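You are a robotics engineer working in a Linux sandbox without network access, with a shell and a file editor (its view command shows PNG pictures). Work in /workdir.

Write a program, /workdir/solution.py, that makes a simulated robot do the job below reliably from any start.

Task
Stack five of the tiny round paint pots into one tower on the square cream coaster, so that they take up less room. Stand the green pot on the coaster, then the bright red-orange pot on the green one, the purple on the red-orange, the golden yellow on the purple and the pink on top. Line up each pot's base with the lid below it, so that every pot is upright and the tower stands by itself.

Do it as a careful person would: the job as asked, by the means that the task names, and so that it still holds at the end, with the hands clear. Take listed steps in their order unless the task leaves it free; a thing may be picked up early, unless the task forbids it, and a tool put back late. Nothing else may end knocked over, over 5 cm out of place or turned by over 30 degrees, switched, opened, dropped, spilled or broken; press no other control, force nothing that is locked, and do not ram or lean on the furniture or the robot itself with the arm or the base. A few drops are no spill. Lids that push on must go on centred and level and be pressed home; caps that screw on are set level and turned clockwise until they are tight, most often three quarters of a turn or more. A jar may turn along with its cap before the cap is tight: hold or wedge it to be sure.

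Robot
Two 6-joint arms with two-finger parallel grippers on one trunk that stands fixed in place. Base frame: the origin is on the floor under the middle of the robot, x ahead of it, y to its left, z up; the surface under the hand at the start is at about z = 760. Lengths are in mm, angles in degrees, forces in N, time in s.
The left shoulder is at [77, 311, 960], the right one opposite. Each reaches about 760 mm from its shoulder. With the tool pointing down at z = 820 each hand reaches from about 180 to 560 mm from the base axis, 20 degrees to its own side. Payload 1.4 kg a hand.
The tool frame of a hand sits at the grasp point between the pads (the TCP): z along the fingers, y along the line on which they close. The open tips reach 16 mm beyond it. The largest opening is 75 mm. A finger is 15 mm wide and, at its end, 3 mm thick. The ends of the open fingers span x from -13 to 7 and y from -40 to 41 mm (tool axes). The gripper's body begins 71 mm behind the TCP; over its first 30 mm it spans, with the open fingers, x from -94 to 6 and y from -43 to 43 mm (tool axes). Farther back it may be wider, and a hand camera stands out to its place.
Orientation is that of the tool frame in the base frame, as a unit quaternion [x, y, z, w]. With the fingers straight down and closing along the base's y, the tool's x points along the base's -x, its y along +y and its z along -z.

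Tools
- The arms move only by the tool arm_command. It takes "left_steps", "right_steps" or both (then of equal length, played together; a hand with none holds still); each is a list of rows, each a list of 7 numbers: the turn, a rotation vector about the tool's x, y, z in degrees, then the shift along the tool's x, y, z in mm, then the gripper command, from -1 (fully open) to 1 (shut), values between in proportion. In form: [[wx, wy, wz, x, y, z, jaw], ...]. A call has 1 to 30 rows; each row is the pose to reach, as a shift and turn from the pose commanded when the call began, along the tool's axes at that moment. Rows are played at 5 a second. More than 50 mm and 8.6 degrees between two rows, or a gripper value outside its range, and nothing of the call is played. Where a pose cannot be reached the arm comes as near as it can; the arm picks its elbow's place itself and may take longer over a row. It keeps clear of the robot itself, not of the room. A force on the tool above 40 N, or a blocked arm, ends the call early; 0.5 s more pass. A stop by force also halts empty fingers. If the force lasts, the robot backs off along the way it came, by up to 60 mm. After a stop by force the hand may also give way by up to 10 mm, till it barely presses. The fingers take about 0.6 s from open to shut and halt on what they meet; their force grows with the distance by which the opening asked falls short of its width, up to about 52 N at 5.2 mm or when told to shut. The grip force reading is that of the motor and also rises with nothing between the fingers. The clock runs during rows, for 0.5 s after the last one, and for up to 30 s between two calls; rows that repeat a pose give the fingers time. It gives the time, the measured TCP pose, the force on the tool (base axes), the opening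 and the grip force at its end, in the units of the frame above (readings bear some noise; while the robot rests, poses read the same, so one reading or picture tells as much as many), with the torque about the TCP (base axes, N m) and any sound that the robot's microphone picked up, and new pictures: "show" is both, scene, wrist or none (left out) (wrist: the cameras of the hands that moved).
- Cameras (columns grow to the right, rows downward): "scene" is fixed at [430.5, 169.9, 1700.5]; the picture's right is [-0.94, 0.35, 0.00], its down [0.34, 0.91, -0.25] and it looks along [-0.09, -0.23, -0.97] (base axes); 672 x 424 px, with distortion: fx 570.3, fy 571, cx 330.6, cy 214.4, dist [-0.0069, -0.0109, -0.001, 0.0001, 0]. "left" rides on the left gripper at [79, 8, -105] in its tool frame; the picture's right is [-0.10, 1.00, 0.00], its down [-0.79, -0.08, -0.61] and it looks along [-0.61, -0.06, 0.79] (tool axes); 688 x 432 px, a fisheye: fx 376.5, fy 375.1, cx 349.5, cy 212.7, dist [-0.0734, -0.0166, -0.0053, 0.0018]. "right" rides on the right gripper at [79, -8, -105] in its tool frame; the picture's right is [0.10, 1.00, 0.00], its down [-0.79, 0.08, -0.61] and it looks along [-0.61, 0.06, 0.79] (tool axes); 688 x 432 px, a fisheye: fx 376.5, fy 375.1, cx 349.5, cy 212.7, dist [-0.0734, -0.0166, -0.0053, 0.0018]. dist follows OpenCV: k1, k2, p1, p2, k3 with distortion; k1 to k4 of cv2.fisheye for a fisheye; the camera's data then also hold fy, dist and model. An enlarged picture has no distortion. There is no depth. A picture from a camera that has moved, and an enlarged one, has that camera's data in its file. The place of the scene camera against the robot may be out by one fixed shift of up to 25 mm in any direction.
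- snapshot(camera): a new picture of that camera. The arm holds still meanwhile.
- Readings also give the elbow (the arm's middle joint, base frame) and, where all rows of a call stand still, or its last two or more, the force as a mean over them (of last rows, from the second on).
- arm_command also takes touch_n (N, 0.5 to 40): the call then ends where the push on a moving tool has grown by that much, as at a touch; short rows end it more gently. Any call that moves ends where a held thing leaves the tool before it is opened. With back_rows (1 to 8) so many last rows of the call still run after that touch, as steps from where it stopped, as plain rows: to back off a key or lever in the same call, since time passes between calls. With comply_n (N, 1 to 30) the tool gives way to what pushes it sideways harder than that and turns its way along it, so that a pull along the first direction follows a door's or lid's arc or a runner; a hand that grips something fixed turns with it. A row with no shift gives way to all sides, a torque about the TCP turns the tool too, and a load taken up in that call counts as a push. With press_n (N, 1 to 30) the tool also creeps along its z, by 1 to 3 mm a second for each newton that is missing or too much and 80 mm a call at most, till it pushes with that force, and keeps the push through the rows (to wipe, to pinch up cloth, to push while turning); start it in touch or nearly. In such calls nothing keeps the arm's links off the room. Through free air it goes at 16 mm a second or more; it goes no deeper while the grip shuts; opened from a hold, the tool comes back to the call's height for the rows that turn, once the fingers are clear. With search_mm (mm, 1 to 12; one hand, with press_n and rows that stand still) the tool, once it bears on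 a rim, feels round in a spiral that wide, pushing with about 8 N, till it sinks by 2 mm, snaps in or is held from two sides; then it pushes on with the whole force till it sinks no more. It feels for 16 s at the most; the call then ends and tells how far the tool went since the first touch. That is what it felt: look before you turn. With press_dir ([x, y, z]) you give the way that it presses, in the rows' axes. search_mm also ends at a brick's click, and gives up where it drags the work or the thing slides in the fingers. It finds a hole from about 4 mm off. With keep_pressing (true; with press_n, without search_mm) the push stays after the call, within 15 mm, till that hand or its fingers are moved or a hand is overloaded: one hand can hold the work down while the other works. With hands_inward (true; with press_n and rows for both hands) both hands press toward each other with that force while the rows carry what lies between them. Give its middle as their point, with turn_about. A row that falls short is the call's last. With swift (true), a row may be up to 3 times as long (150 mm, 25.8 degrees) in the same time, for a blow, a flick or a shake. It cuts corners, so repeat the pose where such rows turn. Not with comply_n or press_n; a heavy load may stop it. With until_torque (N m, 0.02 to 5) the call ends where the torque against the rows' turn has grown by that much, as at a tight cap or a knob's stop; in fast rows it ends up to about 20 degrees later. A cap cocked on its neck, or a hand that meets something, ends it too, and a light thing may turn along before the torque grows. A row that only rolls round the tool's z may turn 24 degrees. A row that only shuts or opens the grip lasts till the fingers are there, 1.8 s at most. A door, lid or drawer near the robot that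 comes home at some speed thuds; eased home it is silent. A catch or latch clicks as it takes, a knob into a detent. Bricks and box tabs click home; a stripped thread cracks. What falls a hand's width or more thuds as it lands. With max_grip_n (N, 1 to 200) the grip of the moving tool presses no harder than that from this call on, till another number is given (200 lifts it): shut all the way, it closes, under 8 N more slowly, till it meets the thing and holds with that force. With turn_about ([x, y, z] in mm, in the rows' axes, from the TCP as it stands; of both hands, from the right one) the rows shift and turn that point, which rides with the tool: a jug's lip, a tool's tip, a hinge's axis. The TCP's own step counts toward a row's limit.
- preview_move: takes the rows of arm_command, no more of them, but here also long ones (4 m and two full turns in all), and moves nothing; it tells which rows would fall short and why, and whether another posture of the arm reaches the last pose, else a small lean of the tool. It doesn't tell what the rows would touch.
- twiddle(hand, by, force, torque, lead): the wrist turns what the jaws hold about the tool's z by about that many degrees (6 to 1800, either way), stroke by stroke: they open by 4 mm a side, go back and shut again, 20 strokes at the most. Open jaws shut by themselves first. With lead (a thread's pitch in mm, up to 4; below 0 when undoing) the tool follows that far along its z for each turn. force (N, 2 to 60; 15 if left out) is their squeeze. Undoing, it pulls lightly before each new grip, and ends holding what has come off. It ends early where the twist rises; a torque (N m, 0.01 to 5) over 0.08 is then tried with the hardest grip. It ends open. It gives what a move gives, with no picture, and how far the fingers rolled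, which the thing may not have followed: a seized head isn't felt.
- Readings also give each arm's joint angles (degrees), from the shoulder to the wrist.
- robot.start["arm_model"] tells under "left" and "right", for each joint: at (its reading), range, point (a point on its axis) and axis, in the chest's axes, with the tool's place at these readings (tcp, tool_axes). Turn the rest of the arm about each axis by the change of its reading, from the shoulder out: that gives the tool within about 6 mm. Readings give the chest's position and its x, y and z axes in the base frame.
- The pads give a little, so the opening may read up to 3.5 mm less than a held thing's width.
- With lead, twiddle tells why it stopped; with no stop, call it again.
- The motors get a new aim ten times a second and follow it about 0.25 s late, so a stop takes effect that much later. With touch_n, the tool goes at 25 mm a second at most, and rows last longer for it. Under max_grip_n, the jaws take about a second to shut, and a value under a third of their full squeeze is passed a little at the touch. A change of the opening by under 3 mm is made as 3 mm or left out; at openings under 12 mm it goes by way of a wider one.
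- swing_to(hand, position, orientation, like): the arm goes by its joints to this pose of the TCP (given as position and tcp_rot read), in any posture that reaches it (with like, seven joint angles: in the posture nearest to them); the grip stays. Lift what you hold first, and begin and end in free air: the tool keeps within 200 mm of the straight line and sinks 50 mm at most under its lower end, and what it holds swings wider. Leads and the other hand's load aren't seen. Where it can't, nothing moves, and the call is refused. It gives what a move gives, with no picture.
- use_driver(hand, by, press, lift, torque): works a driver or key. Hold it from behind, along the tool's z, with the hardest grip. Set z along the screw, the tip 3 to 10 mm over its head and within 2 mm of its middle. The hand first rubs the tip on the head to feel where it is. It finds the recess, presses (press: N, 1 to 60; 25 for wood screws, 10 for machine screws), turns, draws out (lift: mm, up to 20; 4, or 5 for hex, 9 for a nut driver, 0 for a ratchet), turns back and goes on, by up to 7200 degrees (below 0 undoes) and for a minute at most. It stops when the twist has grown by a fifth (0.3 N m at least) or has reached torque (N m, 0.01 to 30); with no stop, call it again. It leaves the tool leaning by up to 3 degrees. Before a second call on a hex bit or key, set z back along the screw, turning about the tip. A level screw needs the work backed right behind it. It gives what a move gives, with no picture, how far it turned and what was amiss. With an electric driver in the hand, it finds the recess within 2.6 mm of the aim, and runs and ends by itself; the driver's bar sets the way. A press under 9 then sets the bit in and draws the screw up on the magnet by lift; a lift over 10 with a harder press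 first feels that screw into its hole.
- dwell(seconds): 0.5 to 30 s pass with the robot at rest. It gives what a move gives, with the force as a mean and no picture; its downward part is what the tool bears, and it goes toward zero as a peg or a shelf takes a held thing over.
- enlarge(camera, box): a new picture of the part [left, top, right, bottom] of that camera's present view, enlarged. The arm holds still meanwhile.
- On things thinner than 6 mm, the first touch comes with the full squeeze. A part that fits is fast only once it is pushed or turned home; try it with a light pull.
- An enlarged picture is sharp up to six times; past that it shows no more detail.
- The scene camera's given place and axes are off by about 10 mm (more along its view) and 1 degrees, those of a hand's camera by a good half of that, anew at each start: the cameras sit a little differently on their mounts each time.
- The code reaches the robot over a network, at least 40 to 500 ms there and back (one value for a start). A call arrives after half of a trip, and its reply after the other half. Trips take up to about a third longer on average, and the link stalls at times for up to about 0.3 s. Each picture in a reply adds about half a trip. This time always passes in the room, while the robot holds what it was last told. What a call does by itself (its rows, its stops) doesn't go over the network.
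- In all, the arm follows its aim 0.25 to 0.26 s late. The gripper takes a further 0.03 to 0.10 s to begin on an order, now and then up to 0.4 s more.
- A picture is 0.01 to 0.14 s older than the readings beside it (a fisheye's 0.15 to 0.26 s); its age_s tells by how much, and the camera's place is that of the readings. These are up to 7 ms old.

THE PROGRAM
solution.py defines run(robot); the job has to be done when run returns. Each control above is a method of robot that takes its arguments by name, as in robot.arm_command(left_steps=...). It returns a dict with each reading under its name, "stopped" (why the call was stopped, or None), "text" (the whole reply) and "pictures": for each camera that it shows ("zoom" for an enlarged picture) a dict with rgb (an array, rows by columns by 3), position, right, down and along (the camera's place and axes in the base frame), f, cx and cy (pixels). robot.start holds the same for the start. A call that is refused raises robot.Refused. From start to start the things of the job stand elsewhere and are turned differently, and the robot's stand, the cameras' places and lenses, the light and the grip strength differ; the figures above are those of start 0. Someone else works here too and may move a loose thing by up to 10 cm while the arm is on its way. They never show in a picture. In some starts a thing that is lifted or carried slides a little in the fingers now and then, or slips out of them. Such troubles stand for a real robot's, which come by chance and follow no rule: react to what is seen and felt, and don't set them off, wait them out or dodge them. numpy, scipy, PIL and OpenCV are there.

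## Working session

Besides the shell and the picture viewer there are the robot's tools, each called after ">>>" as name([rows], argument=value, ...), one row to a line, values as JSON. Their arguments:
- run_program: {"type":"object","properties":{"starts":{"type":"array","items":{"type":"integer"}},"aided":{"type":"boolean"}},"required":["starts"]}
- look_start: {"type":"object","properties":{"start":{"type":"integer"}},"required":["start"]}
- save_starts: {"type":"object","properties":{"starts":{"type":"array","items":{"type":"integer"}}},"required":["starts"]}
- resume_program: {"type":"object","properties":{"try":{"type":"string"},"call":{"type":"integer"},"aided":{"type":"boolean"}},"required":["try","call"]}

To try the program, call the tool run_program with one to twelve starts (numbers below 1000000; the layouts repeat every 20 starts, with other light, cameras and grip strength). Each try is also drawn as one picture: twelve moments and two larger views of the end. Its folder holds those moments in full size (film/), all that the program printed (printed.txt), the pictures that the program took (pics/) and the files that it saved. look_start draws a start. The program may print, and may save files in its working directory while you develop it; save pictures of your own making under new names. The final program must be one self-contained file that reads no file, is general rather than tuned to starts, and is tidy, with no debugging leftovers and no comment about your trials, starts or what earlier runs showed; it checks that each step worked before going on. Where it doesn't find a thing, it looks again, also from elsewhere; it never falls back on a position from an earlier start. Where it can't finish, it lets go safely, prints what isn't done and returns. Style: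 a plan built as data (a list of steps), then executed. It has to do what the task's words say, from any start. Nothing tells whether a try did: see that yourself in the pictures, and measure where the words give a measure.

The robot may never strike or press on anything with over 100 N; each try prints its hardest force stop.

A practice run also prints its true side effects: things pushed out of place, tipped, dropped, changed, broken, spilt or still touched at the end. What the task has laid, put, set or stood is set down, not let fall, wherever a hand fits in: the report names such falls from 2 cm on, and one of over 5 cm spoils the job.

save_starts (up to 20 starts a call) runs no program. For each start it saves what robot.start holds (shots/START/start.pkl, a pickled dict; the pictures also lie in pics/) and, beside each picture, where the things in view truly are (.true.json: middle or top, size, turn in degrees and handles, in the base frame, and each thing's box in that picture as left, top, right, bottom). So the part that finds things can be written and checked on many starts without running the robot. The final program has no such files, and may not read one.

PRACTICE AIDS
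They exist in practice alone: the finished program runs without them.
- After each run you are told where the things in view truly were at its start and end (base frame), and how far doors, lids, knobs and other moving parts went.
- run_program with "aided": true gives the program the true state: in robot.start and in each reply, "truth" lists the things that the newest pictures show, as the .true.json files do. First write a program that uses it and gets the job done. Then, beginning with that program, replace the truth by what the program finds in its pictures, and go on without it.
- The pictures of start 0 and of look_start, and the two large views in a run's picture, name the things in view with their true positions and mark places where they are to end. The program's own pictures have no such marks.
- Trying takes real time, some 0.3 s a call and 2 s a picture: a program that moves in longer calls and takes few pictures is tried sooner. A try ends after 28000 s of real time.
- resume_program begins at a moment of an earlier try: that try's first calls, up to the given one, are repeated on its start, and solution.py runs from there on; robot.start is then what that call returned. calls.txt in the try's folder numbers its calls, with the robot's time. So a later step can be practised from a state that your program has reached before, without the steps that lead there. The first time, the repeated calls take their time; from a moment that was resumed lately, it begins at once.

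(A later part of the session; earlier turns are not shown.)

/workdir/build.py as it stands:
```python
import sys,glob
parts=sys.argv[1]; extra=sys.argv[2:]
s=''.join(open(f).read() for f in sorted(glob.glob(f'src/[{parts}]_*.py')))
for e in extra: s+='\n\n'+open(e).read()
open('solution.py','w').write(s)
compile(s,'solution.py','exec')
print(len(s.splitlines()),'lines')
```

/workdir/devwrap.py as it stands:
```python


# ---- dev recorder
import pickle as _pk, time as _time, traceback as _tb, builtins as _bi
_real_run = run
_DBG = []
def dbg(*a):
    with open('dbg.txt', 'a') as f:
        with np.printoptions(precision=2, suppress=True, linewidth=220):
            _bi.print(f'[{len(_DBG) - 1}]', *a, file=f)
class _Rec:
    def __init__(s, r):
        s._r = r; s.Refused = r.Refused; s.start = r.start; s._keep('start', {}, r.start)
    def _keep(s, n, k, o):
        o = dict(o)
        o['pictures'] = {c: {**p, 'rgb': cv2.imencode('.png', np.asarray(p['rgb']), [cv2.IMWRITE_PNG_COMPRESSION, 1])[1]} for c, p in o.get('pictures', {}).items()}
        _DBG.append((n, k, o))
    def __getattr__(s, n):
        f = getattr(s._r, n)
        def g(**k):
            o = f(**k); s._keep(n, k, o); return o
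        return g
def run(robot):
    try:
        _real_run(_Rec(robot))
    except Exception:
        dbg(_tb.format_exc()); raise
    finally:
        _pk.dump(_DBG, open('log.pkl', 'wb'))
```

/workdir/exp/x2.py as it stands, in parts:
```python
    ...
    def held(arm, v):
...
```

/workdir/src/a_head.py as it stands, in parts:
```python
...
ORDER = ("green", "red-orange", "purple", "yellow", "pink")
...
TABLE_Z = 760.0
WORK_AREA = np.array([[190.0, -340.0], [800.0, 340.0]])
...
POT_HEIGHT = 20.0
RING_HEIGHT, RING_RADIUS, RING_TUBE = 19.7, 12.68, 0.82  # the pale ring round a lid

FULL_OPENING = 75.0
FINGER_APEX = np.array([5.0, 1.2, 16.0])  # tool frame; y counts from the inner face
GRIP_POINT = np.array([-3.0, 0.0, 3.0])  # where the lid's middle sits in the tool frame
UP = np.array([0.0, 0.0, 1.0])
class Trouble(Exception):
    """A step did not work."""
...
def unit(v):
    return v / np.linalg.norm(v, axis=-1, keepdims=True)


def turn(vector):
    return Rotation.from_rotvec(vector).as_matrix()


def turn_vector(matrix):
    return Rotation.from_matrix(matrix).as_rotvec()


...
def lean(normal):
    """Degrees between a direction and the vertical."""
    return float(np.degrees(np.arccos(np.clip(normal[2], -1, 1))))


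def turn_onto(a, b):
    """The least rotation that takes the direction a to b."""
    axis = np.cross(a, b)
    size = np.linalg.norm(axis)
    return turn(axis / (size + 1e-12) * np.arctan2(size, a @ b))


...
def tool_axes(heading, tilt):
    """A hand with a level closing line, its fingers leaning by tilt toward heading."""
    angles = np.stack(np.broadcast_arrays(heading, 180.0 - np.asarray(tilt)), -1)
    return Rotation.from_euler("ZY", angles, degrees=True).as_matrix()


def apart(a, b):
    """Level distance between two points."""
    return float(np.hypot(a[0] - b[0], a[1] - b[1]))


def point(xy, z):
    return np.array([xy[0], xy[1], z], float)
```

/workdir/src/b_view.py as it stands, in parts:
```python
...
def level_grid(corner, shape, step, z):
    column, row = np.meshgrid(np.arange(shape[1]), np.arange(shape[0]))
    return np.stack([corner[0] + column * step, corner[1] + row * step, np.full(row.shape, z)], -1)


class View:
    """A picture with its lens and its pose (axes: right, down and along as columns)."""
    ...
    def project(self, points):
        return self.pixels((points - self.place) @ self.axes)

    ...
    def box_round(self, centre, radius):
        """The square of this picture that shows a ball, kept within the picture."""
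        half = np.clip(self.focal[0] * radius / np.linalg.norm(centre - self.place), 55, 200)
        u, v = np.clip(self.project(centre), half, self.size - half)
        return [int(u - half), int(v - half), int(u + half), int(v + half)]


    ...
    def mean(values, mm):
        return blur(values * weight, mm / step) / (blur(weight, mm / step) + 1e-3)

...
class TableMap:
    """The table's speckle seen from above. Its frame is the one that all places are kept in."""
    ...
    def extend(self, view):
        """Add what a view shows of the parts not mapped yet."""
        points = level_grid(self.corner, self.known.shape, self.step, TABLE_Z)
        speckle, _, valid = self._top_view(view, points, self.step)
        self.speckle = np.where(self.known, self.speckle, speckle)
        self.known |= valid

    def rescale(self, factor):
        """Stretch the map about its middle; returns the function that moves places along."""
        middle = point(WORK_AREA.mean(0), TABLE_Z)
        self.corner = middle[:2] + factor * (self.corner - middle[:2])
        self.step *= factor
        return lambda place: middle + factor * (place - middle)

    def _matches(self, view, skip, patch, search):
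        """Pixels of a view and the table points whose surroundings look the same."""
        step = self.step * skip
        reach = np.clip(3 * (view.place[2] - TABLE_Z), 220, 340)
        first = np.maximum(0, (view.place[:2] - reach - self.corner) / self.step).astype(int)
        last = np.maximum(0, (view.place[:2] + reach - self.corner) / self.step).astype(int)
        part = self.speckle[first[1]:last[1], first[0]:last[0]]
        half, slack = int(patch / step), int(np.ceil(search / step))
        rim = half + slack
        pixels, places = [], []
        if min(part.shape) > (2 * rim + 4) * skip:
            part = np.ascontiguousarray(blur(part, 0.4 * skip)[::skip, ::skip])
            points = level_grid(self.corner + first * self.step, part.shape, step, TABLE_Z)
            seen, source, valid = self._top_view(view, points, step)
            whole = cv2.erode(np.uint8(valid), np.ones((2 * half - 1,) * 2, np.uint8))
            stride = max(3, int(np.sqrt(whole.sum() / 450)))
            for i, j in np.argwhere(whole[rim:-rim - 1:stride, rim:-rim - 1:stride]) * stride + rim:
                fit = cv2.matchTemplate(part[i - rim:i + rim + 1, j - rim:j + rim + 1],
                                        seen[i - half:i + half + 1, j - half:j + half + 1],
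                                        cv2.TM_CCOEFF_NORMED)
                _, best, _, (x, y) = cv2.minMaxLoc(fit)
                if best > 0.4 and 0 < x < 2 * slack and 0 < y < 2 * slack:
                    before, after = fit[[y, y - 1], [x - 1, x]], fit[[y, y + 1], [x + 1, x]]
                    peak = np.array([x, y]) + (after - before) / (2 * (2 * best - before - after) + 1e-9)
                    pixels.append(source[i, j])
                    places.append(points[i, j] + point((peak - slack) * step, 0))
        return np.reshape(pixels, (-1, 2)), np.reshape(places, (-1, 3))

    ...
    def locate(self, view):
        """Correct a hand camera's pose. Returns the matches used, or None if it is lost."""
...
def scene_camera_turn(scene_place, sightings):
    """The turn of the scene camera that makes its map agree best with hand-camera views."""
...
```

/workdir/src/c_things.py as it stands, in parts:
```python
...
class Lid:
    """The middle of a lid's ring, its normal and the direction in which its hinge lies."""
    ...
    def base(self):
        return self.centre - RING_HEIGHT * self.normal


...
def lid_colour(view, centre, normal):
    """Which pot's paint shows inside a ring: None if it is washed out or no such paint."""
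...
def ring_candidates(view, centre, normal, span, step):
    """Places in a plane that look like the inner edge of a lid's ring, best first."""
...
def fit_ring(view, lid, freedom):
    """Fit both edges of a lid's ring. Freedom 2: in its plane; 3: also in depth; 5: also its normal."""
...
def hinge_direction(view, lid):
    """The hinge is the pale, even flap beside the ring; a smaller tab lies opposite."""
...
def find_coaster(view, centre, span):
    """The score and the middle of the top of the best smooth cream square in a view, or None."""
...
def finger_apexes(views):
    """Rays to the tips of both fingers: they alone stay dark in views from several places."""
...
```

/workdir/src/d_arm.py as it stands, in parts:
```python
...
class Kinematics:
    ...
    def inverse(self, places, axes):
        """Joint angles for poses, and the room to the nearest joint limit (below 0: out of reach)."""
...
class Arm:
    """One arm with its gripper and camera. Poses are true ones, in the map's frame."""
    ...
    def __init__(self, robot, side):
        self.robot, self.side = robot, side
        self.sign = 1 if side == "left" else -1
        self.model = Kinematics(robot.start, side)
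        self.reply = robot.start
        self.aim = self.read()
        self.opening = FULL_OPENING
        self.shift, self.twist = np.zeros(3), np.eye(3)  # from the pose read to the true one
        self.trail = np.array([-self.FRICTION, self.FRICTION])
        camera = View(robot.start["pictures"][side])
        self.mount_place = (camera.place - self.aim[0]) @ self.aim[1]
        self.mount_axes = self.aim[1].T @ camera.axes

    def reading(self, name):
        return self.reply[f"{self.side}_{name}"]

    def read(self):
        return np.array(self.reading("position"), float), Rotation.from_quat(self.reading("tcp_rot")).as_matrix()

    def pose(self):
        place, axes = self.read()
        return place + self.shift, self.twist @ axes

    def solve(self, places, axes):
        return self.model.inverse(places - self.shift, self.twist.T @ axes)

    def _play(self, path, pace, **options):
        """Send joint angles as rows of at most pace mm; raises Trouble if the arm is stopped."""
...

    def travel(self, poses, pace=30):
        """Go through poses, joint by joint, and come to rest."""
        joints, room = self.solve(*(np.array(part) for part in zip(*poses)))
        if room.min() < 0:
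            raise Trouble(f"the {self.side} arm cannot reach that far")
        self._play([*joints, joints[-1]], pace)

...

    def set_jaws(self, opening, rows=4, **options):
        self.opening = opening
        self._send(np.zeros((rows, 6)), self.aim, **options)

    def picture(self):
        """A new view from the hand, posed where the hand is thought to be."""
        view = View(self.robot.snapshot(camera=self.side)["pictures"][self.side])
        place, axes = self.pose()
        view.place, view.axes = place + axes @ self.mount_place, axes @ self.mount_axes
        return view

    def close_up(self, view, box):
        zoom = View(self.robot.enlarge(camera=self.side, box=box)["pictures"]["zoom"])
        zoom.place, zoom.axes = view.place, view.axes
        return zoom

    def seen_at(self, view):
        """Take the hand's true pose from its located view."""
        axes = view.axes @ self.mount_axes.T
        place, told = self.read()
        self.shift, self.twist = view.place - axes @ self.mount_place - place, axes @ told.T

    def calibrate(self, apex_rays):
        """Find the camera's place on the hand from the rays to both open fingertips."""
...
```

View /workdir/tmp/a.png

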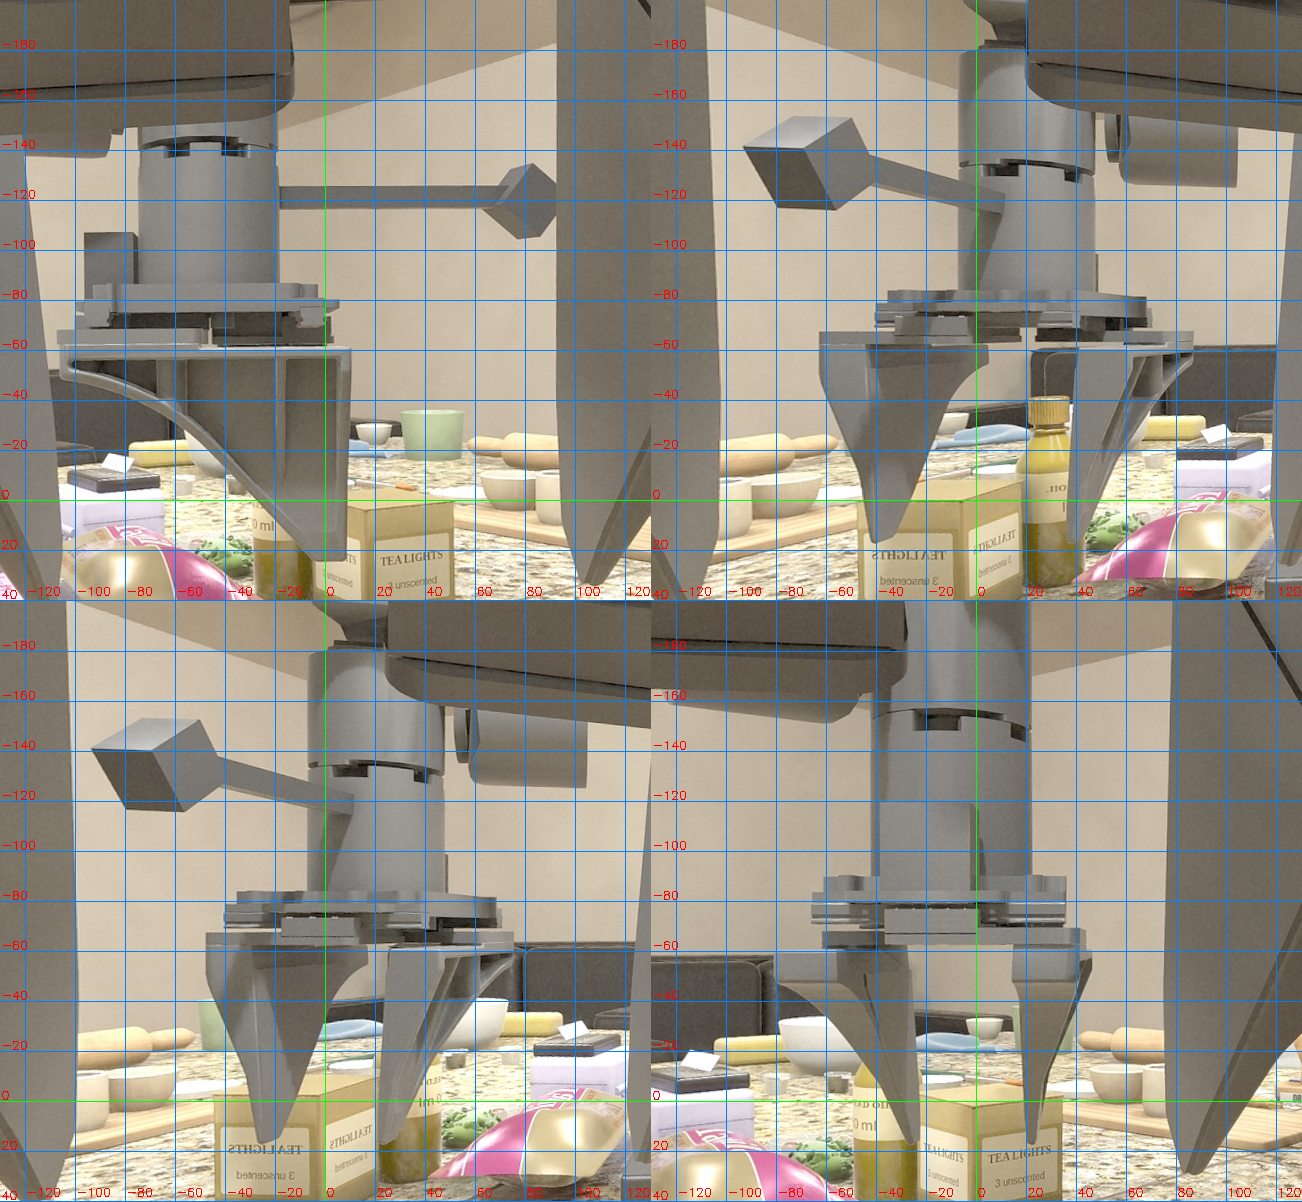

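```bash
cd /workdir && python3 - <<'EOF'
import re
a=open('src/a_head.py').read()
a=a.replace("FINGER_APEX = np.array([5.0, 1.2, 16.0])","FINGER_APEX = np.array([7.0, 1.2, 16.0])").replace("GRIP_POINT = np.array([-3.0, 0.0, 3.0])","GRIP_POINT = np.array([-2.0, 0.0, 6.0])")
a=a.replace("FULL_OPENING = 75.0\n","FULL_OPENING, PICK_OPENING, RELEASE_OPENING = 75.0, 46.0, 56.0\nGRIP_FORCE = 18.0\nCRUISE_Z, HOVER = 925.0, 40.0\n")
a=a.replace('''def apart(a, b):''','''def heading_of(direction):
    return np.degrees(np.arctan2(direction[..., 1], direction[..., 0]))


def between(first, last, count):
    """Poses evenly spaced from one pose (left out) to another."""
    share = np.arange(1, count + 1)[:, None] / count
    return first[0] + share * (last[0] - first[0]), turn(share * turn_vector(last[1] @ first[1].T)) @ first[1]


def apart(a, b):''')
open('src/a_head.py','w').write(a)

b=open('src/b_view.py').read()
i=b.index('    def rescale'); j=b.index('    def _matches')
b=b[:i]+'''    def rescale(self, factor, about):
        self.corner = about[:2] + factor * (self.corner - about[:2])
        self.step *= factor

'''+b[j:]
open('src/b_view.py','w').write(b)

d=open('src/d_arm.py').read()
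d=d.replace("        self.trail = np.array([-self.FRICTION, self.FRICTION])\n","        self.sag = np.zeros(6)\n")
i=d.index('    def travel'); j=d.index('    def set_jaws')
d=d[:i]+'''    def _joints(self, place, axes):
        (joints,), (room,) = self.solve(place, axes)
        if room < 0:
            raise Trouble(f"the {self.side} arm cannot reach that far")
        return joints

    def travel(self, poses, pace=30):
        """Go through poses on straight lines and come to rest."""
        goal = self._joints(*poses[-1])
        legs = []
        for first, last in zip([self.pose(), *poses], poses):
            angle = np.degrees(np.linalg.norm(turn_vector(last[1] @ first[1].T)))
            legs.append(between(first, last, int(max(np.linalg.norm(last[0] - first[0]) / pace, angle / 6)) + 1))
        joints, _ = self.solve(*map(np.concatenate, zip(*legs)))
        self._play(np.array([*joints, goal]) + self.sag, pace)

    def fly(self, place, axes):
        """Go up, across over everything on the table, and down."""
        here, here_axes = self.pose()
        self.travel([(point(here, max(here[2], CRUISE_Z)), here_axes),
                     (point(place, max(place[2], CRUISE_Z)), axes), (place, axes)])

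    def stance(self, place, heading):
        """The most upright pose that reaches a place."""
        axes = tool_axes(heading, np.arange(0, 63, 3.0))
        _, room = self.solve(np.tile(place, (len(axes), 1)), axes)
        return np.array(place, float), axes[np.argmax(room > 3)]

    def park(self):
        self.fly(*self.stance((230, 520 * self.sign, 1010), 40 * self.sign))

    def creep(self, place, axes, free=True):
        """A short, exact move: each joint is aimed beyond its goal by what friction holds back."""
        goal = self._joints(place, axes)
        now = self.model.inverse(*self.read())[0][0]
        lead = self.sag + np.clip((goal - now) / 0.15, -self.FRICTION, self.FRICTION)
        self._play([now + lead, goal + lead, goal + lead, goal + lead, goal + self.sag], 6)
        if free:
            short = goal - self.model.inverse(*self.read())[0][0]
            self.sag += 0.4 * np.clip(short, -self.FRICTION, self.FRICTION)

'''+d[j:]
open('src/d_arm.py','w').write(d)
EOF
cat > src/e_room.py <<'EOF'


# ---------------------------------------------------------------- room for the hand

def hand_points(opening):
    """Points on the outside of a hand, in the tool frame."""
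    outline = np.array([[7, -65, 22], [7, -6, 9], [6, 16, 3], [-4, 16, 3], [-24, -6, 9],
                        [-46, -31, 15], [-68, -44, 18], [-95, -51, 20], [-95, -65, 20]])
    steps = np.arange(0, len(outline) - 0.9, 0.5)
    x, z, thickness = (np.interp(steps, np.arange(len(outline)), column) for column in outline.T)
    fingers = [np.c_[x, side * (opening / 2 + outer * thickness), z] for side in (-1, 1) for outer in (0, 1)]

    def block(xs, ys, zs):
        return np.stack(np.meshgrid(xs, ys, zs), -1).reshape(-1, 3)

    plate = block(np.linspace(-96, 6, 6), np.linspace(-50, 50, 5), [-65])
    motor = block([-17], [-20, 20], np.linspace(-90, -190, 5))
    stalk = block([10, 35, 60], [0], [-114])
    camera = block([68, 98], [-22, 0, 22], [-103, -135])
    return np.concatenate([*fingers, plate, motor, stalk, camera])


def clearances(places, axes, points, posts):
    """For each pose, the gap between points of the hand and each upright post (x, y, top, radius)."""
    world = (places[:, None] + points @ axes.transpose(0, 2, 1))[:, :, None]
    beside = np.linalg.norm(world[..., :2] - posts[:, :2], axis=-1) - posts[:, 3]
    return np.hypot(np.maximum(beside, 0), np.maximum(world[..., 2] - posts[:, 2], 0)).min(1)


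def shortfall(value, wanted):
    return np.maximum(0, wanted - value)**2
EOF
cat > src/f_job.py <<'EOF'


# ---------------------------------------------------------------- the job

class Job:
    """What is known of the table, and the steps that a plan is made of."""

    SURVEY = {"left": [((330, 60, 945), -20), ((350, 0, 935), -35), ((410, 50, 930), -45)],
              "right": [((330, -100, 945), 20), ((350, -30, 935), 0), ((420, -100, 930), 35)]}

    def __init__(self, robot):
        self.robot = robot
        self.arms = [Arm(robot, side) for side in ("left", "right")]
        self.arm = None  # the one at work; the other is parked
        self.table = None
        self.scaled = False
        self.coaster = None
        self.pots = {}
        self.tower = []
        self.held = None  # the lid of the held pot, in the tool frame
        self.origin = None  # the pose in which it was picked up

    # -- looking

    def use(self, arm):
        if self.arm not in (None, arm):
            self.arm.park()
        self.arm = arm

    def look(self):
        view = self.arm.picture()
        found = self.table.locate(view)
        dbg('look', found and len(found[0]))
        if found:
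            self.arm.seen_at(view)
        return view

    def scene_views(self):
        whole = View(self.robot.snapshot(camera="scene")["pictures"]["scene"])
        wanted = whole.project(level_grid(WORK_AREA[0], (35, 31), 20, TABLE_Z)).reshape(-1, 2)
        boxes = [[left, top, left + 256, top + 160] for left in (208, 0, 416) for top in (132, 0, 264)]
        return whole, [View(self.robot.enlarge(camera="scene", box=box)["pictures"]["zoom"]) for box in boxes
                       if np.all((wanted > box[:2]) & (wanted < box[2:]), 1).sum() > 25]

    def notice(self, views):
        """The best sighting of each pot that stands on the table."""
        seen = {}
        for view in views:
            ray = view.axes[:, 2] if view.fisheye else view.axes @ view.rays([view.size / 2])[0]
            height = TABLE_Z + RING_HEIGHT
            middle = view.place + ray * min((view.place[2] - height) / max(-ray[2], 0.01), 1200)
            for score, place in ring_candidates(view, point(middle, height), UP, 170, 0.5)[:8]:
                name = lid_colour(view, place, UP)
                if name and np.all((place[:2] > WORK_AREA[0]) & (place[:2] < WORK_AREA[1])):
                    lid = Lid(place, UP, quality=score)
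                    lid.hinge = hinge_direction(view, lid)
                    dbg('notice', name, round(float(score), 2), place, round(heading_of(lid.hinge)))
                    if name not in seen or score > seen[name].quality:
                        seen[name] = lid
        return seen

    def measure(self, view, name, expected, span=22):
        """A standing pot's lid, from a close-up round the place where it is expected."""
        zoom = self.arm.close_up(view, view.box_round(expected, span + 16))
        for _, place in ring_candidates(zoom, expected, UP, span, 0.35)[:2]:
            lid = fit_ring(zoom, Lid(place, UP), 3)
            dbg('measure', name, lid and (lid.centre, lid.centre - expected, round(float(lid.quality), 2), lid_colour(zoom, lid.centre, UP)))
            if lid and lid.quality > 0.4 and lid_colour(zoom, lid.centre, UP) in (name, None):
                lid.hinge = hinge_direction(zoom, lid)
                return lid
        return None

    def watch_held(self):
        """Look at the held pot, which may have slid; returns its lid in the map's frame."""
        if not 20 < self.arm.reading("grip_width") < 30:
            raise Trouble("the pot is not between the fingers")
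        view = self.look()
        place, axes = self.arm.pose()
        guess = Lid(place + axes @ self.held.centre, axes @ self.held.normal)
        zoom = self.arm.close_up(view, view.box_round(guess.centre, 28))
        best = fit_ring(zoom, guess, 5)
        for swing in (0, 8, -8, 16, -16, 26, -26):
            if best and best.quality > 0.6:
                break
            normal = turn(np.radians(swing) * axes[:, 1]) @ guess.normal
            for _, centre in ring_candidates(zoom, guess.centre, normal, 12, 0.3)[:1]:
                lid = fit_ring(zoom, Lid(centre, normal), 3)
                lid = lid and fit_ring(zoom, lid, 5)
                if lid and (best is None or lid.quality > best.quality):
                    best = lid
        dbg('held', best and ((best.centre - place) @ axes, best.normal @ axes, round(lean(best.normal), 1), round(float(best.quality), 2)), self.arm.reading("grip_width"))
        if best is None or best.quality < 0.35:
            return guess
        self.held = Lid((best.centre - place) @ axes, best.normal @ axes)
        return best

    # -- choosing poses

    def posts(self, without):
        lids = [lid for name, lid in self.pots.items() if name not in without]
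        return np.reshape([[*lid.centre + UP, 20] for lid in lids], (-1, 4))

    def rate(self, arm, places, axes, posts):
        """How awkward each pose is: near a joint limit, near another thing or leaning far."""
        room = np.minimum(arm.solve(places, axes)[1], arm.solve(places + HOVER * UP, axes)[1])
        points = hand_points(RELEASE_OPENING)
        low = np.array([[*self.coaster, 45], [0, 0, TABLE_Z, np.inf]])
        gaps = clearances(places, axes, points, np.r_[low[:1], posts])
        gaps = np.c_[gaps, clearances(places, axes, points[points[:, 2] < -40], low[1:])]
        tilt = np.degrees(np.arccos(-axes[:, 2, 2]))
        cost = (0.1 * shortfall(room, 10) + 0.005 * shortfall(gaps[:, 0], 20)
                + 0.04 * shortfall(gaps[:, 1:], 28).sum(1) + 0.002 * tilt**2 + 0.05 * shortfall(-tilt, -34))
        return np.where((room > 1.5) & (gaps[:, 1:].min(1) > 5), cost, np.inf)

    def choose_grip(self, name, target):
        """The arm and the pose that take a pot best, given where it is to be set down."""
        lid = self.pots[name]
        tilt, heading = np.meshgrid(np.arange(0, 51, 4.0), np.arange(-130, 131, 10.0), indexing="ij")
        axes = tool_axes(heading.ravel(), tilt.ravel())
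        places = lid.centre - axes @ GRIP_POINT
        off_hinge = np.degrees(np.arccos(np.abs(axes[:, :, 1] @ lid.hinge).clip(0, 1)))
        options = []
        for arm in self.arms:
            picking = self.rate(arm, places, axes, self.posts([name, *self.tower] if name in self.tower else [name]))
            placing = self.rate(arm, target + RING_HEIGHT * UP - axes @ GRIP_POINT, axes, self.posts([name, *self.tower]))
            cost = (picking + 0.01 * shortfall(off_hinge, 75)).reshape(tilt.shape)
            cost = (cost + placing.reshape(tilt.shape).min(1, keepdims=True)).ravel() + (arm is not self.arm)
            options.append((cost.min(), arm, cost.argmin()))
        cost, arm, best = min(options, key=lambda option: option[0])
        dbg('grip', name, [(round(c, 1), a.side, tilt.ravel()[i], heading.ravel()[i], round(off_hinge[i])) for c, a, i in options])
        if cost == np.inf:
            raise Trouble(f"no hand can take the {name} pot")
        return arm, places[best], axes[best]

    def levelled(self, axes):
        """The nearest way to hold the hand in which the held pot is upright."""
        return turn_onto(axes @ self.held.normal, UP) @ axes

    def over(self, target, axes, gap):
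        """Where the hand is when the held pot's base is a gap above a target."""
        return target + (RING_HEIGHT + gap) * UP - axes @ self.held.centre

    def choose_setting(self, name, target):
        swing = np.arange(-150, 151, 10.0)
        axes = turn(np.outer(np.radians(swing), UP)) @ self.levelled(self.arm.pose()[1])
        cost = self.rate(self.arm, self.over(target, axes, 0), axes, self.posts([name, *self.tower]))
        cost += 0.01 * np.abs(swing)
        dbg('setting', round(cost.min(), 1), swing[cost.argmin()])
        if cost.min() == np.inf:
            raise Trouble(f"the {name} pot cannot be set down from this grip")
        return axes[cost.argmin()]

    def top(self):
        """The point on which the next pot is to stand."""
        return self.pots[self.tower[-1]].centre + (POT_HEIGHT - RING_HEIGHT) * UP if self.tower else self.coaster

    # -- moving a pot

    def carry(self, name, place, axes):
        """Take the held pot across, no higher than the things on the way need."""
        here = self.arm.pose()
        places, turned = between(here, (place, axes), int(apart(here[0], place) / 15) + 2)
        places, turned = np.r_[[here[0]], places], np.r_[[here[1]], turned]
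        points = np.r_[hand_points(30), [self.held.base]]
        posts = self.posts([name]) + [0, 0, 0, 12]
        places[:, 2] = TABLE_Z + 32 - (turned @ self.held.base)[:, 2]
        for _ in range(30):
            places[:, 2] += 5 * (clearances(places, turned, points, posts).min(1, initial=99) < 18)
        heights = np.r_[places[0, 2], places[:, 2], place[2]]
        places[:, 2] = np.max([heights[:-2], heights[1:-1], heights[2:]], 0)
        self.arm.travel([*zip(places, turned), (place, axes)], pace=16)

    def lower_onto(self, target, axes):
        """Bring the held pot's base down onto a point, lining it up on the way."""
        gap = 14.0
        for attempt in range(30):
            axes = self.levelled(axes)
            self.arm.creep(self.over(target, axes, gap), axes, free=gap > 0)
            miss = self.watch_held().base - target
            dbg('lower', gap, miss, self.arm.reading('wrist_force'))
            lined_up = np.hypot(*miss[:2]) < 1.0 + 0.06 * attempt
            if lined_up and (miss[2] < 0.8 or gap < -5):
                return
            if gap > 0 and np.hypot(*miss[:2]) < (2.5 if gap > 10 else 1.3 + 0.06 * attempt):
                gap = 5.0 if gap > 10 else -1.0
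            elif gap < 0:
                gap = gap - 1.5 if lined_up else 5.0 if miss[2] < 2 else gap
        raise Trouble("the pot could not be lined up")

    def release(self):
        self.arm.set_jaws(RELEASE_OPENING)
        self.held = None
        place, axes = self.arm.pose()
        self.arm.travel([(place + HOVER * UP, axes)], pace=10)

    # -- steps

    def survey(self):
        """Map the table, learn how the cameras sit, and find the pots and the coaster."""
        for arm in self.arms:
            arm.park()
        whole, tiles = self.scene_views()
        self.table = TableMap(tiles)
        sightings, zooms = [], []
        for arm in self.arms:
            self.use(arm)
            own = []
            for place, heading in self.SURVEY[arm.side]:
                arm.fly(*arm.stance(place, heading))
                view = arm.picture()
                matches = self.table.locate(view)
                own.append(arm.close_up(view, [200, 30, 500, 330]))
                if matches:
                    arm.seen_at(view)
                    sightings.append((view, *matches))
                    zooms.append((view, own[-1]))
            rays = finger_apexes(own)
            good = rays is not None and arm.calibrate(rays)
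            dbg('mount', arm.side, good, arm.mount_place, len(sightings))
        correction = scene_camera_turn(whole.place, sightings)
        for view in (whole, *tiles):
            view.axes = correction @ view.axes
        self.table = TableMap(tiles)
        for view, zoom in zooms:
            if self.table.locate(view):
                self.table.extend(view)
                zoom.place, zoom.axes = view.place, view.axes
        self.look()
        views = tiles + [zoom for _, zoom in zooms]
        self.pots = self.notice(views)
        found = [find_coaster(view, WORK_AREA.mean(0), 300) for view in (whole, *(view for view, _ in zooms[::2]))]
        dbg('coasters', found)
        self.coaster = max(filter(None, found), key=lambda found: found[0])[1]
        dbg('pots', {n: l.centre for n, l in self.pots.items()}, self.coaster)

    def pick(self, name):
        for _ in range(4):
            arm, place, axes = self.choose_grip(name, self.top())
            self.use(arm)
            arm.fly(place + HOVER * UP, axes)
            arm.set_jaws(PICK_OPENING, rows=2)
            view = self.look()
            expected = self.pots[name]
            lid = self.measure(view, name, expected.centre)
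            if lid and not self.scaled:
                self.scaled = True
                factor = (view.place[2] - lid.base[2]) / (view.place[2] - TABLE_Z)
                dbg('scale', factor)
                self.table.rescale(factor, view.place)
                lid = self.measure(self.look(), name, point(lid.centre, TABLE_Z + RING_HEIGHT))
            if lid is None:
                self.search(name)
                continue
            self.pots[name] = lid
            if apart(lid.centre, expected.centre) < 10 and abs(lid.hinge @ expected.hinge) > 0.95:
                break
        else:
            raise Trouble(f"the {name} pot could not be approached")
        place = lid.centre - axes @ GRIP_POINT
        arm.creep(place + 24 * UP, axes)
        arm.creep(place + 18 * UP, axes)
        lid = self.measure(self.look(), name, lid.centre, span=10)
        if lid is None:
            raise Trouble(f"the {name} pot is gone")
        place = lid.centre - axes @ GRIP_POINT
        for attempt in range(10):
            arm.creep(place, axes)
            self.look()
            miss = (arm.pose()[0] - place) @ axes
            dbg('descend', miss)
            if np.all(np.abs(miss) < np.array([2.0, 1.3, 2.0]) * (1 + 0.1 * attempt)):
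                break
        place, axes = self.origin = arm.pose()
        self.held = Lid((lid.centre - place) @ axes * [1, 0, 1], UP @ axes)
        arm.set_jaws(0, rows=8, max_grip_n=GRIP_FORCE)
        self.watch_held()

    def place(self, name):
        for _ in range(3):
            target = self.top()
            axes = self.choose_setting(name, target)
            ahead = unit(-axes[:, 0] * [1, 1, 0]) * 18 * axes[2, 2]**8
            self.carry(name, self.over(target, axes, 32) + ahead, axes)
            self.watch_held()
            view = self.look()
            if self.tower:
                lid = self.measure(view, self.tower[-1], self.pots[self.tower[-1]].centre, span=14)
                if lid is None:
                    raise Trouble("the top of the tower is not where it was")
                self.pots[self.tower[-1]] = lid
            else:
                found = find_coaster(view, self.coaster, 120)
                dbg('coaster', found, self.coaster)
                if found is None:
                    raise Trouble("the coaster is not where it was")
                self.coaster = found[1]
            if apart(self.top(), target) < 10:
                break
        self.lower_onto(self.top(), axes)
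        self.release()

    def check(self, name):
        target = self.top()
        lid = self.measure(self.look(), name, target + RING_HEIGHT * UP, span=14)
        if lid is None:
            raise Trouble(f"the {name} pot is not on the tower")
        dbg('CHECK', name, lid.base - target)
        self.pots[name] = lid
        self.tower.append(name)

    def search(self, name):
        place, axes = self.arm.pose()
        self.arm.fly(*self.arm.stance(point(place + 30 * axes[:, 0], CRUISE_Z), heading_of(-axes[:, 0])))
        view = self.look()
        seen = self.notice([self.arm.close_up(view, [left, 0, left + 290, 290]) for left in (200, 20, 380)])
        if name not in seen:
            raise Trouble(f"the {name} pot is not to be seen")
        self.pots[name] = seen[name]

    def clear(self):
        self.use(None)


def make_plan():
    plan = [("survey",)]
    for name in ORDER:
        plan += [("pick", name), ("place", name), ("check", name)]
    return plan + [("clear",)]


def run(robot):
    job = Job(robot)
    for action, *arguments in make_plan():
        dbg('STEP', action, arguments)
        try:
            getattr(job, action)(*arguments)
        except Trouble as trouble:
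            dbg('TROUBLE', trouble)
            print("Not done:", action, arguments, trouble)
            return
EOF
python3 build.py a-f devwrap.py
```

```text
1037 lines
```

>>> run_program(starts=[0], aided=true)

```text
start 0: the program ran to its end; ended at 132 s after 78 calls; force stops 0; side effects: none; picture: runs/012_start0/film.png
truly, at the start (base frame, mm): green paint pot middle [396.0, 99.0, 769.0], turned 135.0 degrees; square clay coaster middle [467.0, -79.0, 764.0], turned -83.0 degrees; orange paint pot middle [587.0, -64.0, 769.0], turned 135.0 degrees; purple paint pot middle [481.0, 85.0, 769.0], turned 135.0 degrees; yellow paint pot middle [368.0, 14.0, 769.0], turned 135.0 degrees; pink paint pot middle [530.0, -120.0, 769.0], turned 135.0 degrees; yellow paint pot lid middle [368.0, 14.0, 779.0], turned to -0.0 degrees (shut 0.0, open 150.0); tea light carton lid middle [382.0, -329.0, 829.0], turned to -0.0 degrees (shut 0.0, open 170.0); pink paint pot lid middle [531.0, -121.0, 779.0], turned to -0.0 degrees (shut 0.0, open 150.0); tea light carton middle [381.0, -327.0, 794.0], turned 125.0 degrees; lid middle [442.0, -360.0, 868.0], turned 135.0 degrees; oil bottle middle [442.0, -360.0, 816.0], turned 135.0 degrees; toffee bag middle [525.0, -320.0, 785.0], turned 120.0 degrees; orange paint pot lid middle [587.0, -64.0, 779.0], turned to -0.0 degrees (shut 0.0, open 150.0); green paint pot lid middle [396.0, 99.0, 779.0], turned to -0.0 degrees (shut 0.0, open 150.0); purple paint pot lid middle [481.0, 84.0, 779.0], turned to -0.0 degrees (shut 0.0, open 150.0)
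truly, at the end (base frame, mm): green paint pot middle [466.0, -79.0, 777.0], turned 135.0 degrees; square clay coaster middle [467.0, -79.0, 764.0], turned -83.0 degrees; orange paint pot middle [587.0, -64.0, 769.0], turned 135.0 degrees; purple paint pot middle [481.0, 85.0, 769.0], turned 135.0 degrees; yellow paint pot middle [368.0, 14.0, 769.0], turned 135.0 degrees; pink paint pot middle [530.0, -120.0, 769.0], turned 135.0 degrees; orange paint pot lid middle [587.0, -64.0, 779.0], turned to -0.0 degrees (shut 0.0, open 150.0); pink paint pot lid middle [531.0, -121.0, 779.0], turned to -0.0 degrees (shut 0.0, open 150.0); green paint pot lid middle [467.0, -79.0, 787.0], turned to -0.0 degrees (shut 0.0, open 150.0); vitamin bottle middle [663.0, -199.0, 823.0], turned 129.0 degrees; purple paint pot lid middle [481.0, 84.0, 779.0], turned to -0.0 degrees (shut 0.0, open 150.0); lid middle [663.0, -199.0, 880.0], turned 129.0 degrees; sticky note pad middle [607.0, -255.0, 784.0], turned 130.0 degrees; yellow paint pot lid middle [368.0, 14.0, 779.0], turned to -0.0 degrees (shut 0.0, open 150.0); laptop docking station middle [612.0, -285.0, 771.0], turned 117.0 degrees; toffee bag middle [525.0, -320.0, 785.0], turned 120.0 degrees
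truly, parts that move: yellow paint pot lid turns from 0 (shut) to 150 (open) degrees: -0 at the start, -0 to -0 on the way, -0 at the end; tea light carton lid turns from 0 (shut) to 170 (open) degrees: -0 at the start, -0 to -0 on the way, -0 at the end; pink paint pot lid turns from 0 (shut) to 150 (open) degrees: -0 at the start, -0 to -0 on the way, -0 at the end; orange paint pot lid turns from 0 (shut) to 150 (open) degrees: -0 at the start, -0 to -0 on the way, -0 at the end; green paint pot lid turns from 0 (shut) to 150 (open) degrees: -0 at the start, -0 to -0 on the way, -0 at the end; purple paint pot lid turns from 0 (shut) to 150 (open) degrees: -0 at the start, -0 to -0 on the way, -0 at the end; brown paint pot lid turns from 0 (shut) to 150 (open) degrees: -0 at the start, -0 to -0 on the way, -0 at the end
Not done: pick ['red-orange'] the right arm cannot reach that far
```

```bash
cd /workdir && grep -v "look" $(ls -d runs/* | tail -1)/dbg.txt | sed 's/array//g; s/np.float64//g' | cut -c1-200
```

```text
[0] STEP survey []
[19] mount left True [ 77.03   3.88 -95.15] 3
[30] mount right True [  83.79  -14.45 -105.39] 6
[31] notice yellow 0.76 [386.2   28.75 779.7 ] 132
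[31] notice purple 0.79 [501.18 100.38 779.7 ] 135
[31] notice green 0.68 [415.18 114.88 779.7 ] 135
[31] notice yellow 0.44 [386.18  29.38 779.7 ] -48
[31] notice red-orange 0.87 [608.37 -50.6  779.7 ] 135
[31] notice pink 0.71 [ 550.87 -107.6   779.7 ] 135
[31] notice yellow 0.45 [ 737.37 -331.1   779.7 ] 180
[31] notice red-orange 0.43 [ 765.87 -333.1   779.7 ] -3
[31] notice yellow 0.41 [552.87 -82.6  779.7 ] -132
[31] notice yellow 0.46 [ 737.1  -331.24  779.7 ] 180
[31] notice red-orange 0.57 [608.3  -50.17 779.7 ] -48
[31] notice yellow 0.87 [386.6   29.47 779.7 ] 135
[31] notice pink 0.66 [ 552.1  -107.53  779.7 ] 135
[31] notice green 0.56 [415.6  114.97 779.7 ] 138
[31] notice red-orange 0.55 [609.1  -50.53 779.7 ] 135
[31] notice red-orange 0.43 [585.6  -43.53 779.7 ] -159
[31] notice yellow 0.42 [527.1  -84.03 779.7 ] -45
[31] notice yellow 0.41 [470.6  -14.53 779.7 ] -102
[31] notice yellow 0.41 [480.6  -12.53 779.7 ] -90
[31] notice yellow 0.78 [386.75  29.24 779.7 ] 138
[31] notice pink 0.68 [ 551.75 -107.76  779.7 ] 135
[31] notice red-orange 0.6 [609.75 -50.26 779.7 ] 138
[31] notice yellow 0.48 [ 505.25 -220.76  779.7 ] -30
[31] notice yellow 0.41 [413.25 -72.26 779.7 ] -39
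[31] notice yellow 0.41 [581.25 -47.26 779.7 ] 27
[31] notice yellow 0.76 [386.68  28.91 779.7 ] 135
[31] notice pink 0.72 [ 551.68 -108.09  779.7 ] 135
[31] notice purple 0.66 [501.18 100.41 779.7 ] 135
[31] notice red-orange 0.5 [609.68 -51.09 779.7 ] 135
[31] notice yellow 0.45 [476.18 -13.59 779.7 ] -114
[31] notice yellow 0.65 [386.1   29.82 779.7 ] -42
[31] notice pink 0.52 [ 551.1  -107.18  779.7 ] 141
[31] notice red-orange 0.48 [608.1  -49.68 779.7 ] 141
[31] notice red-orange 0.46 [585.6  -58.18 779.7 ] 93
[31] notice yellow 0.45 [377.6   17.32 779.7 ] 81
[31] notice yellow 0.44 [569.1   83.32 779.7 ] -51
[31] notice red-orange 0.85 [608.93 -49.99 779.7 ] 138
[31] notice yellow 0.42 [386.43  29.51 779.7 ] 138
[31] notice yellow 0.42 [534.93 -81.49 779.7 ] 105
[31] notice yellow 0.42 [378.93  19.01 779.7 ] 78
[31] notice yellow 0.41 [436.43 -88.49 779.7 ] 33
[31] notice yellow 0.47 [386.65  29.2  779.7 ] 135
[31] notice red-orange 0.47 [584.65 -58.8  779.7 ] -174
[31] notice yellow 0.44 [574.15  80.2  779.7 ] -51
[31] coasters [(0.6967866396741074, ([487., -66., 768.])), (0.5451511578519905, ([486., -65., 768.])), (0.6599716867302969, ([486., -66., 768.])), (0.5500236182803729, ([486., -66., 768.]))]
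[31] pots {'yellow': ([386.6 ,  29.47, 779.7 ]), 'purple': ([501.18, 100.38, 779.7 ]), 'green': ([415.18, 114.88, 779.7 ]), 'red-orange': ([608.37, -50.6 , 779.7 ]), 'pink': ([ 551.68, -108.09,  779.7
[31] STEP pick ['green']
[31] grip green [((4.1), 'left', (24.0), (-60.0), 75), ((0.5), 'right', (0.0), (-50.0), 85)]
[35] measure green (([414.45, 115.99, 782.12]), ([-0.73,  1.11,  2.42]), 0.93, 'green')
[35] scale 0.9850472197869476
[37] measure green (([414.44, 116.02, 779.79]), ([-0.01,  0.03,  0.09]), 0.92, 'green')
[41] measure green (([413.73, 115.35, 779.76]), ([-0.72, -0.67, -0.03]), 0.93, 'green')
[43] descend [ 0.45 -1.35 -2.76]
[45] descend [ 0.7   2.62 -1.14]
[47] descend [-0.14  0.58 -1.67]
[50] held (([-1.68,  0.36,  4.86]), ([ 0.  , -0.02, -1.  ]), 1.2, 0.79) 24.5
[50] STEP place ['green']
[50] setting 0.7 0.0
[53] held (([-1.64,  0.35,  4.76]), ([ 0.  , -0.02, -1.  ]), 1.6, 0.76) 24.5
[54] coaster (0.414921659553459, ([484., -62., 768.])) [487. -66. 768.]
[57] held (([-1.63,  0.35,  4.77]), ([ 0.  , -0.02, -1.  ]), 0.3, 0.75) 24.5
[57] lower 14.0 [-0.38 -4.76 11.4 ] [3.5, 0.9, -0.3]
[60] held (([-1.58,  0.34,  4.72]), ([ 0.  , -0.02, -1.  ]), 0.1, 0.75) 24.5
[60] lower 14.0 [ 1.11  0.43 15.28] [-2.1, -0.3, -0.9]
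[63] held (([-1.6 ,  0.35,  4.74]), ([ 0.  , -0.02, -1.  ]), 0.2, 0.74) 24.5
[63] lower 5.0 [-0.93 -0.45  5.76] [-2.7, -0.5, -0.2]
[66] held (([-1.62,  0.35,  4.77]), ([ 0.  , -0.02, -1.  ]), 0.3, 0.75) 24.5
[66] lower -1.0 [ 0.47  0.11 -0.09] [1.5, 0.6, 0.5]
[68] STEP check ['green']
[70] measure green (([484.33, -61.84, 787.65]), ([ 0.33,  0.16, -0.05]), 0.77, 'green')
[70] CHECK green [ 0.33  0.16 -0.05]
[70] STEP pick ['red-orange']
[70] grip red-orange [((20.4), 'left', (44.0), (-30.0), 75), ((4.4), 'right', (28.0), (-30.0), 75)]
[74] measure red-orange (([604.55, -47.03, 779.68]), ([-3.82,  3.58, -0.02]), 0.81, 'red-orange')
[78] measure red-orange (([604.6 , -47.02, 779.7 ]), ([0.05, 0.  , 0.03]), 0.84, 'red-orange')
[78] TROUBLE the right arm cannot reach that far
```

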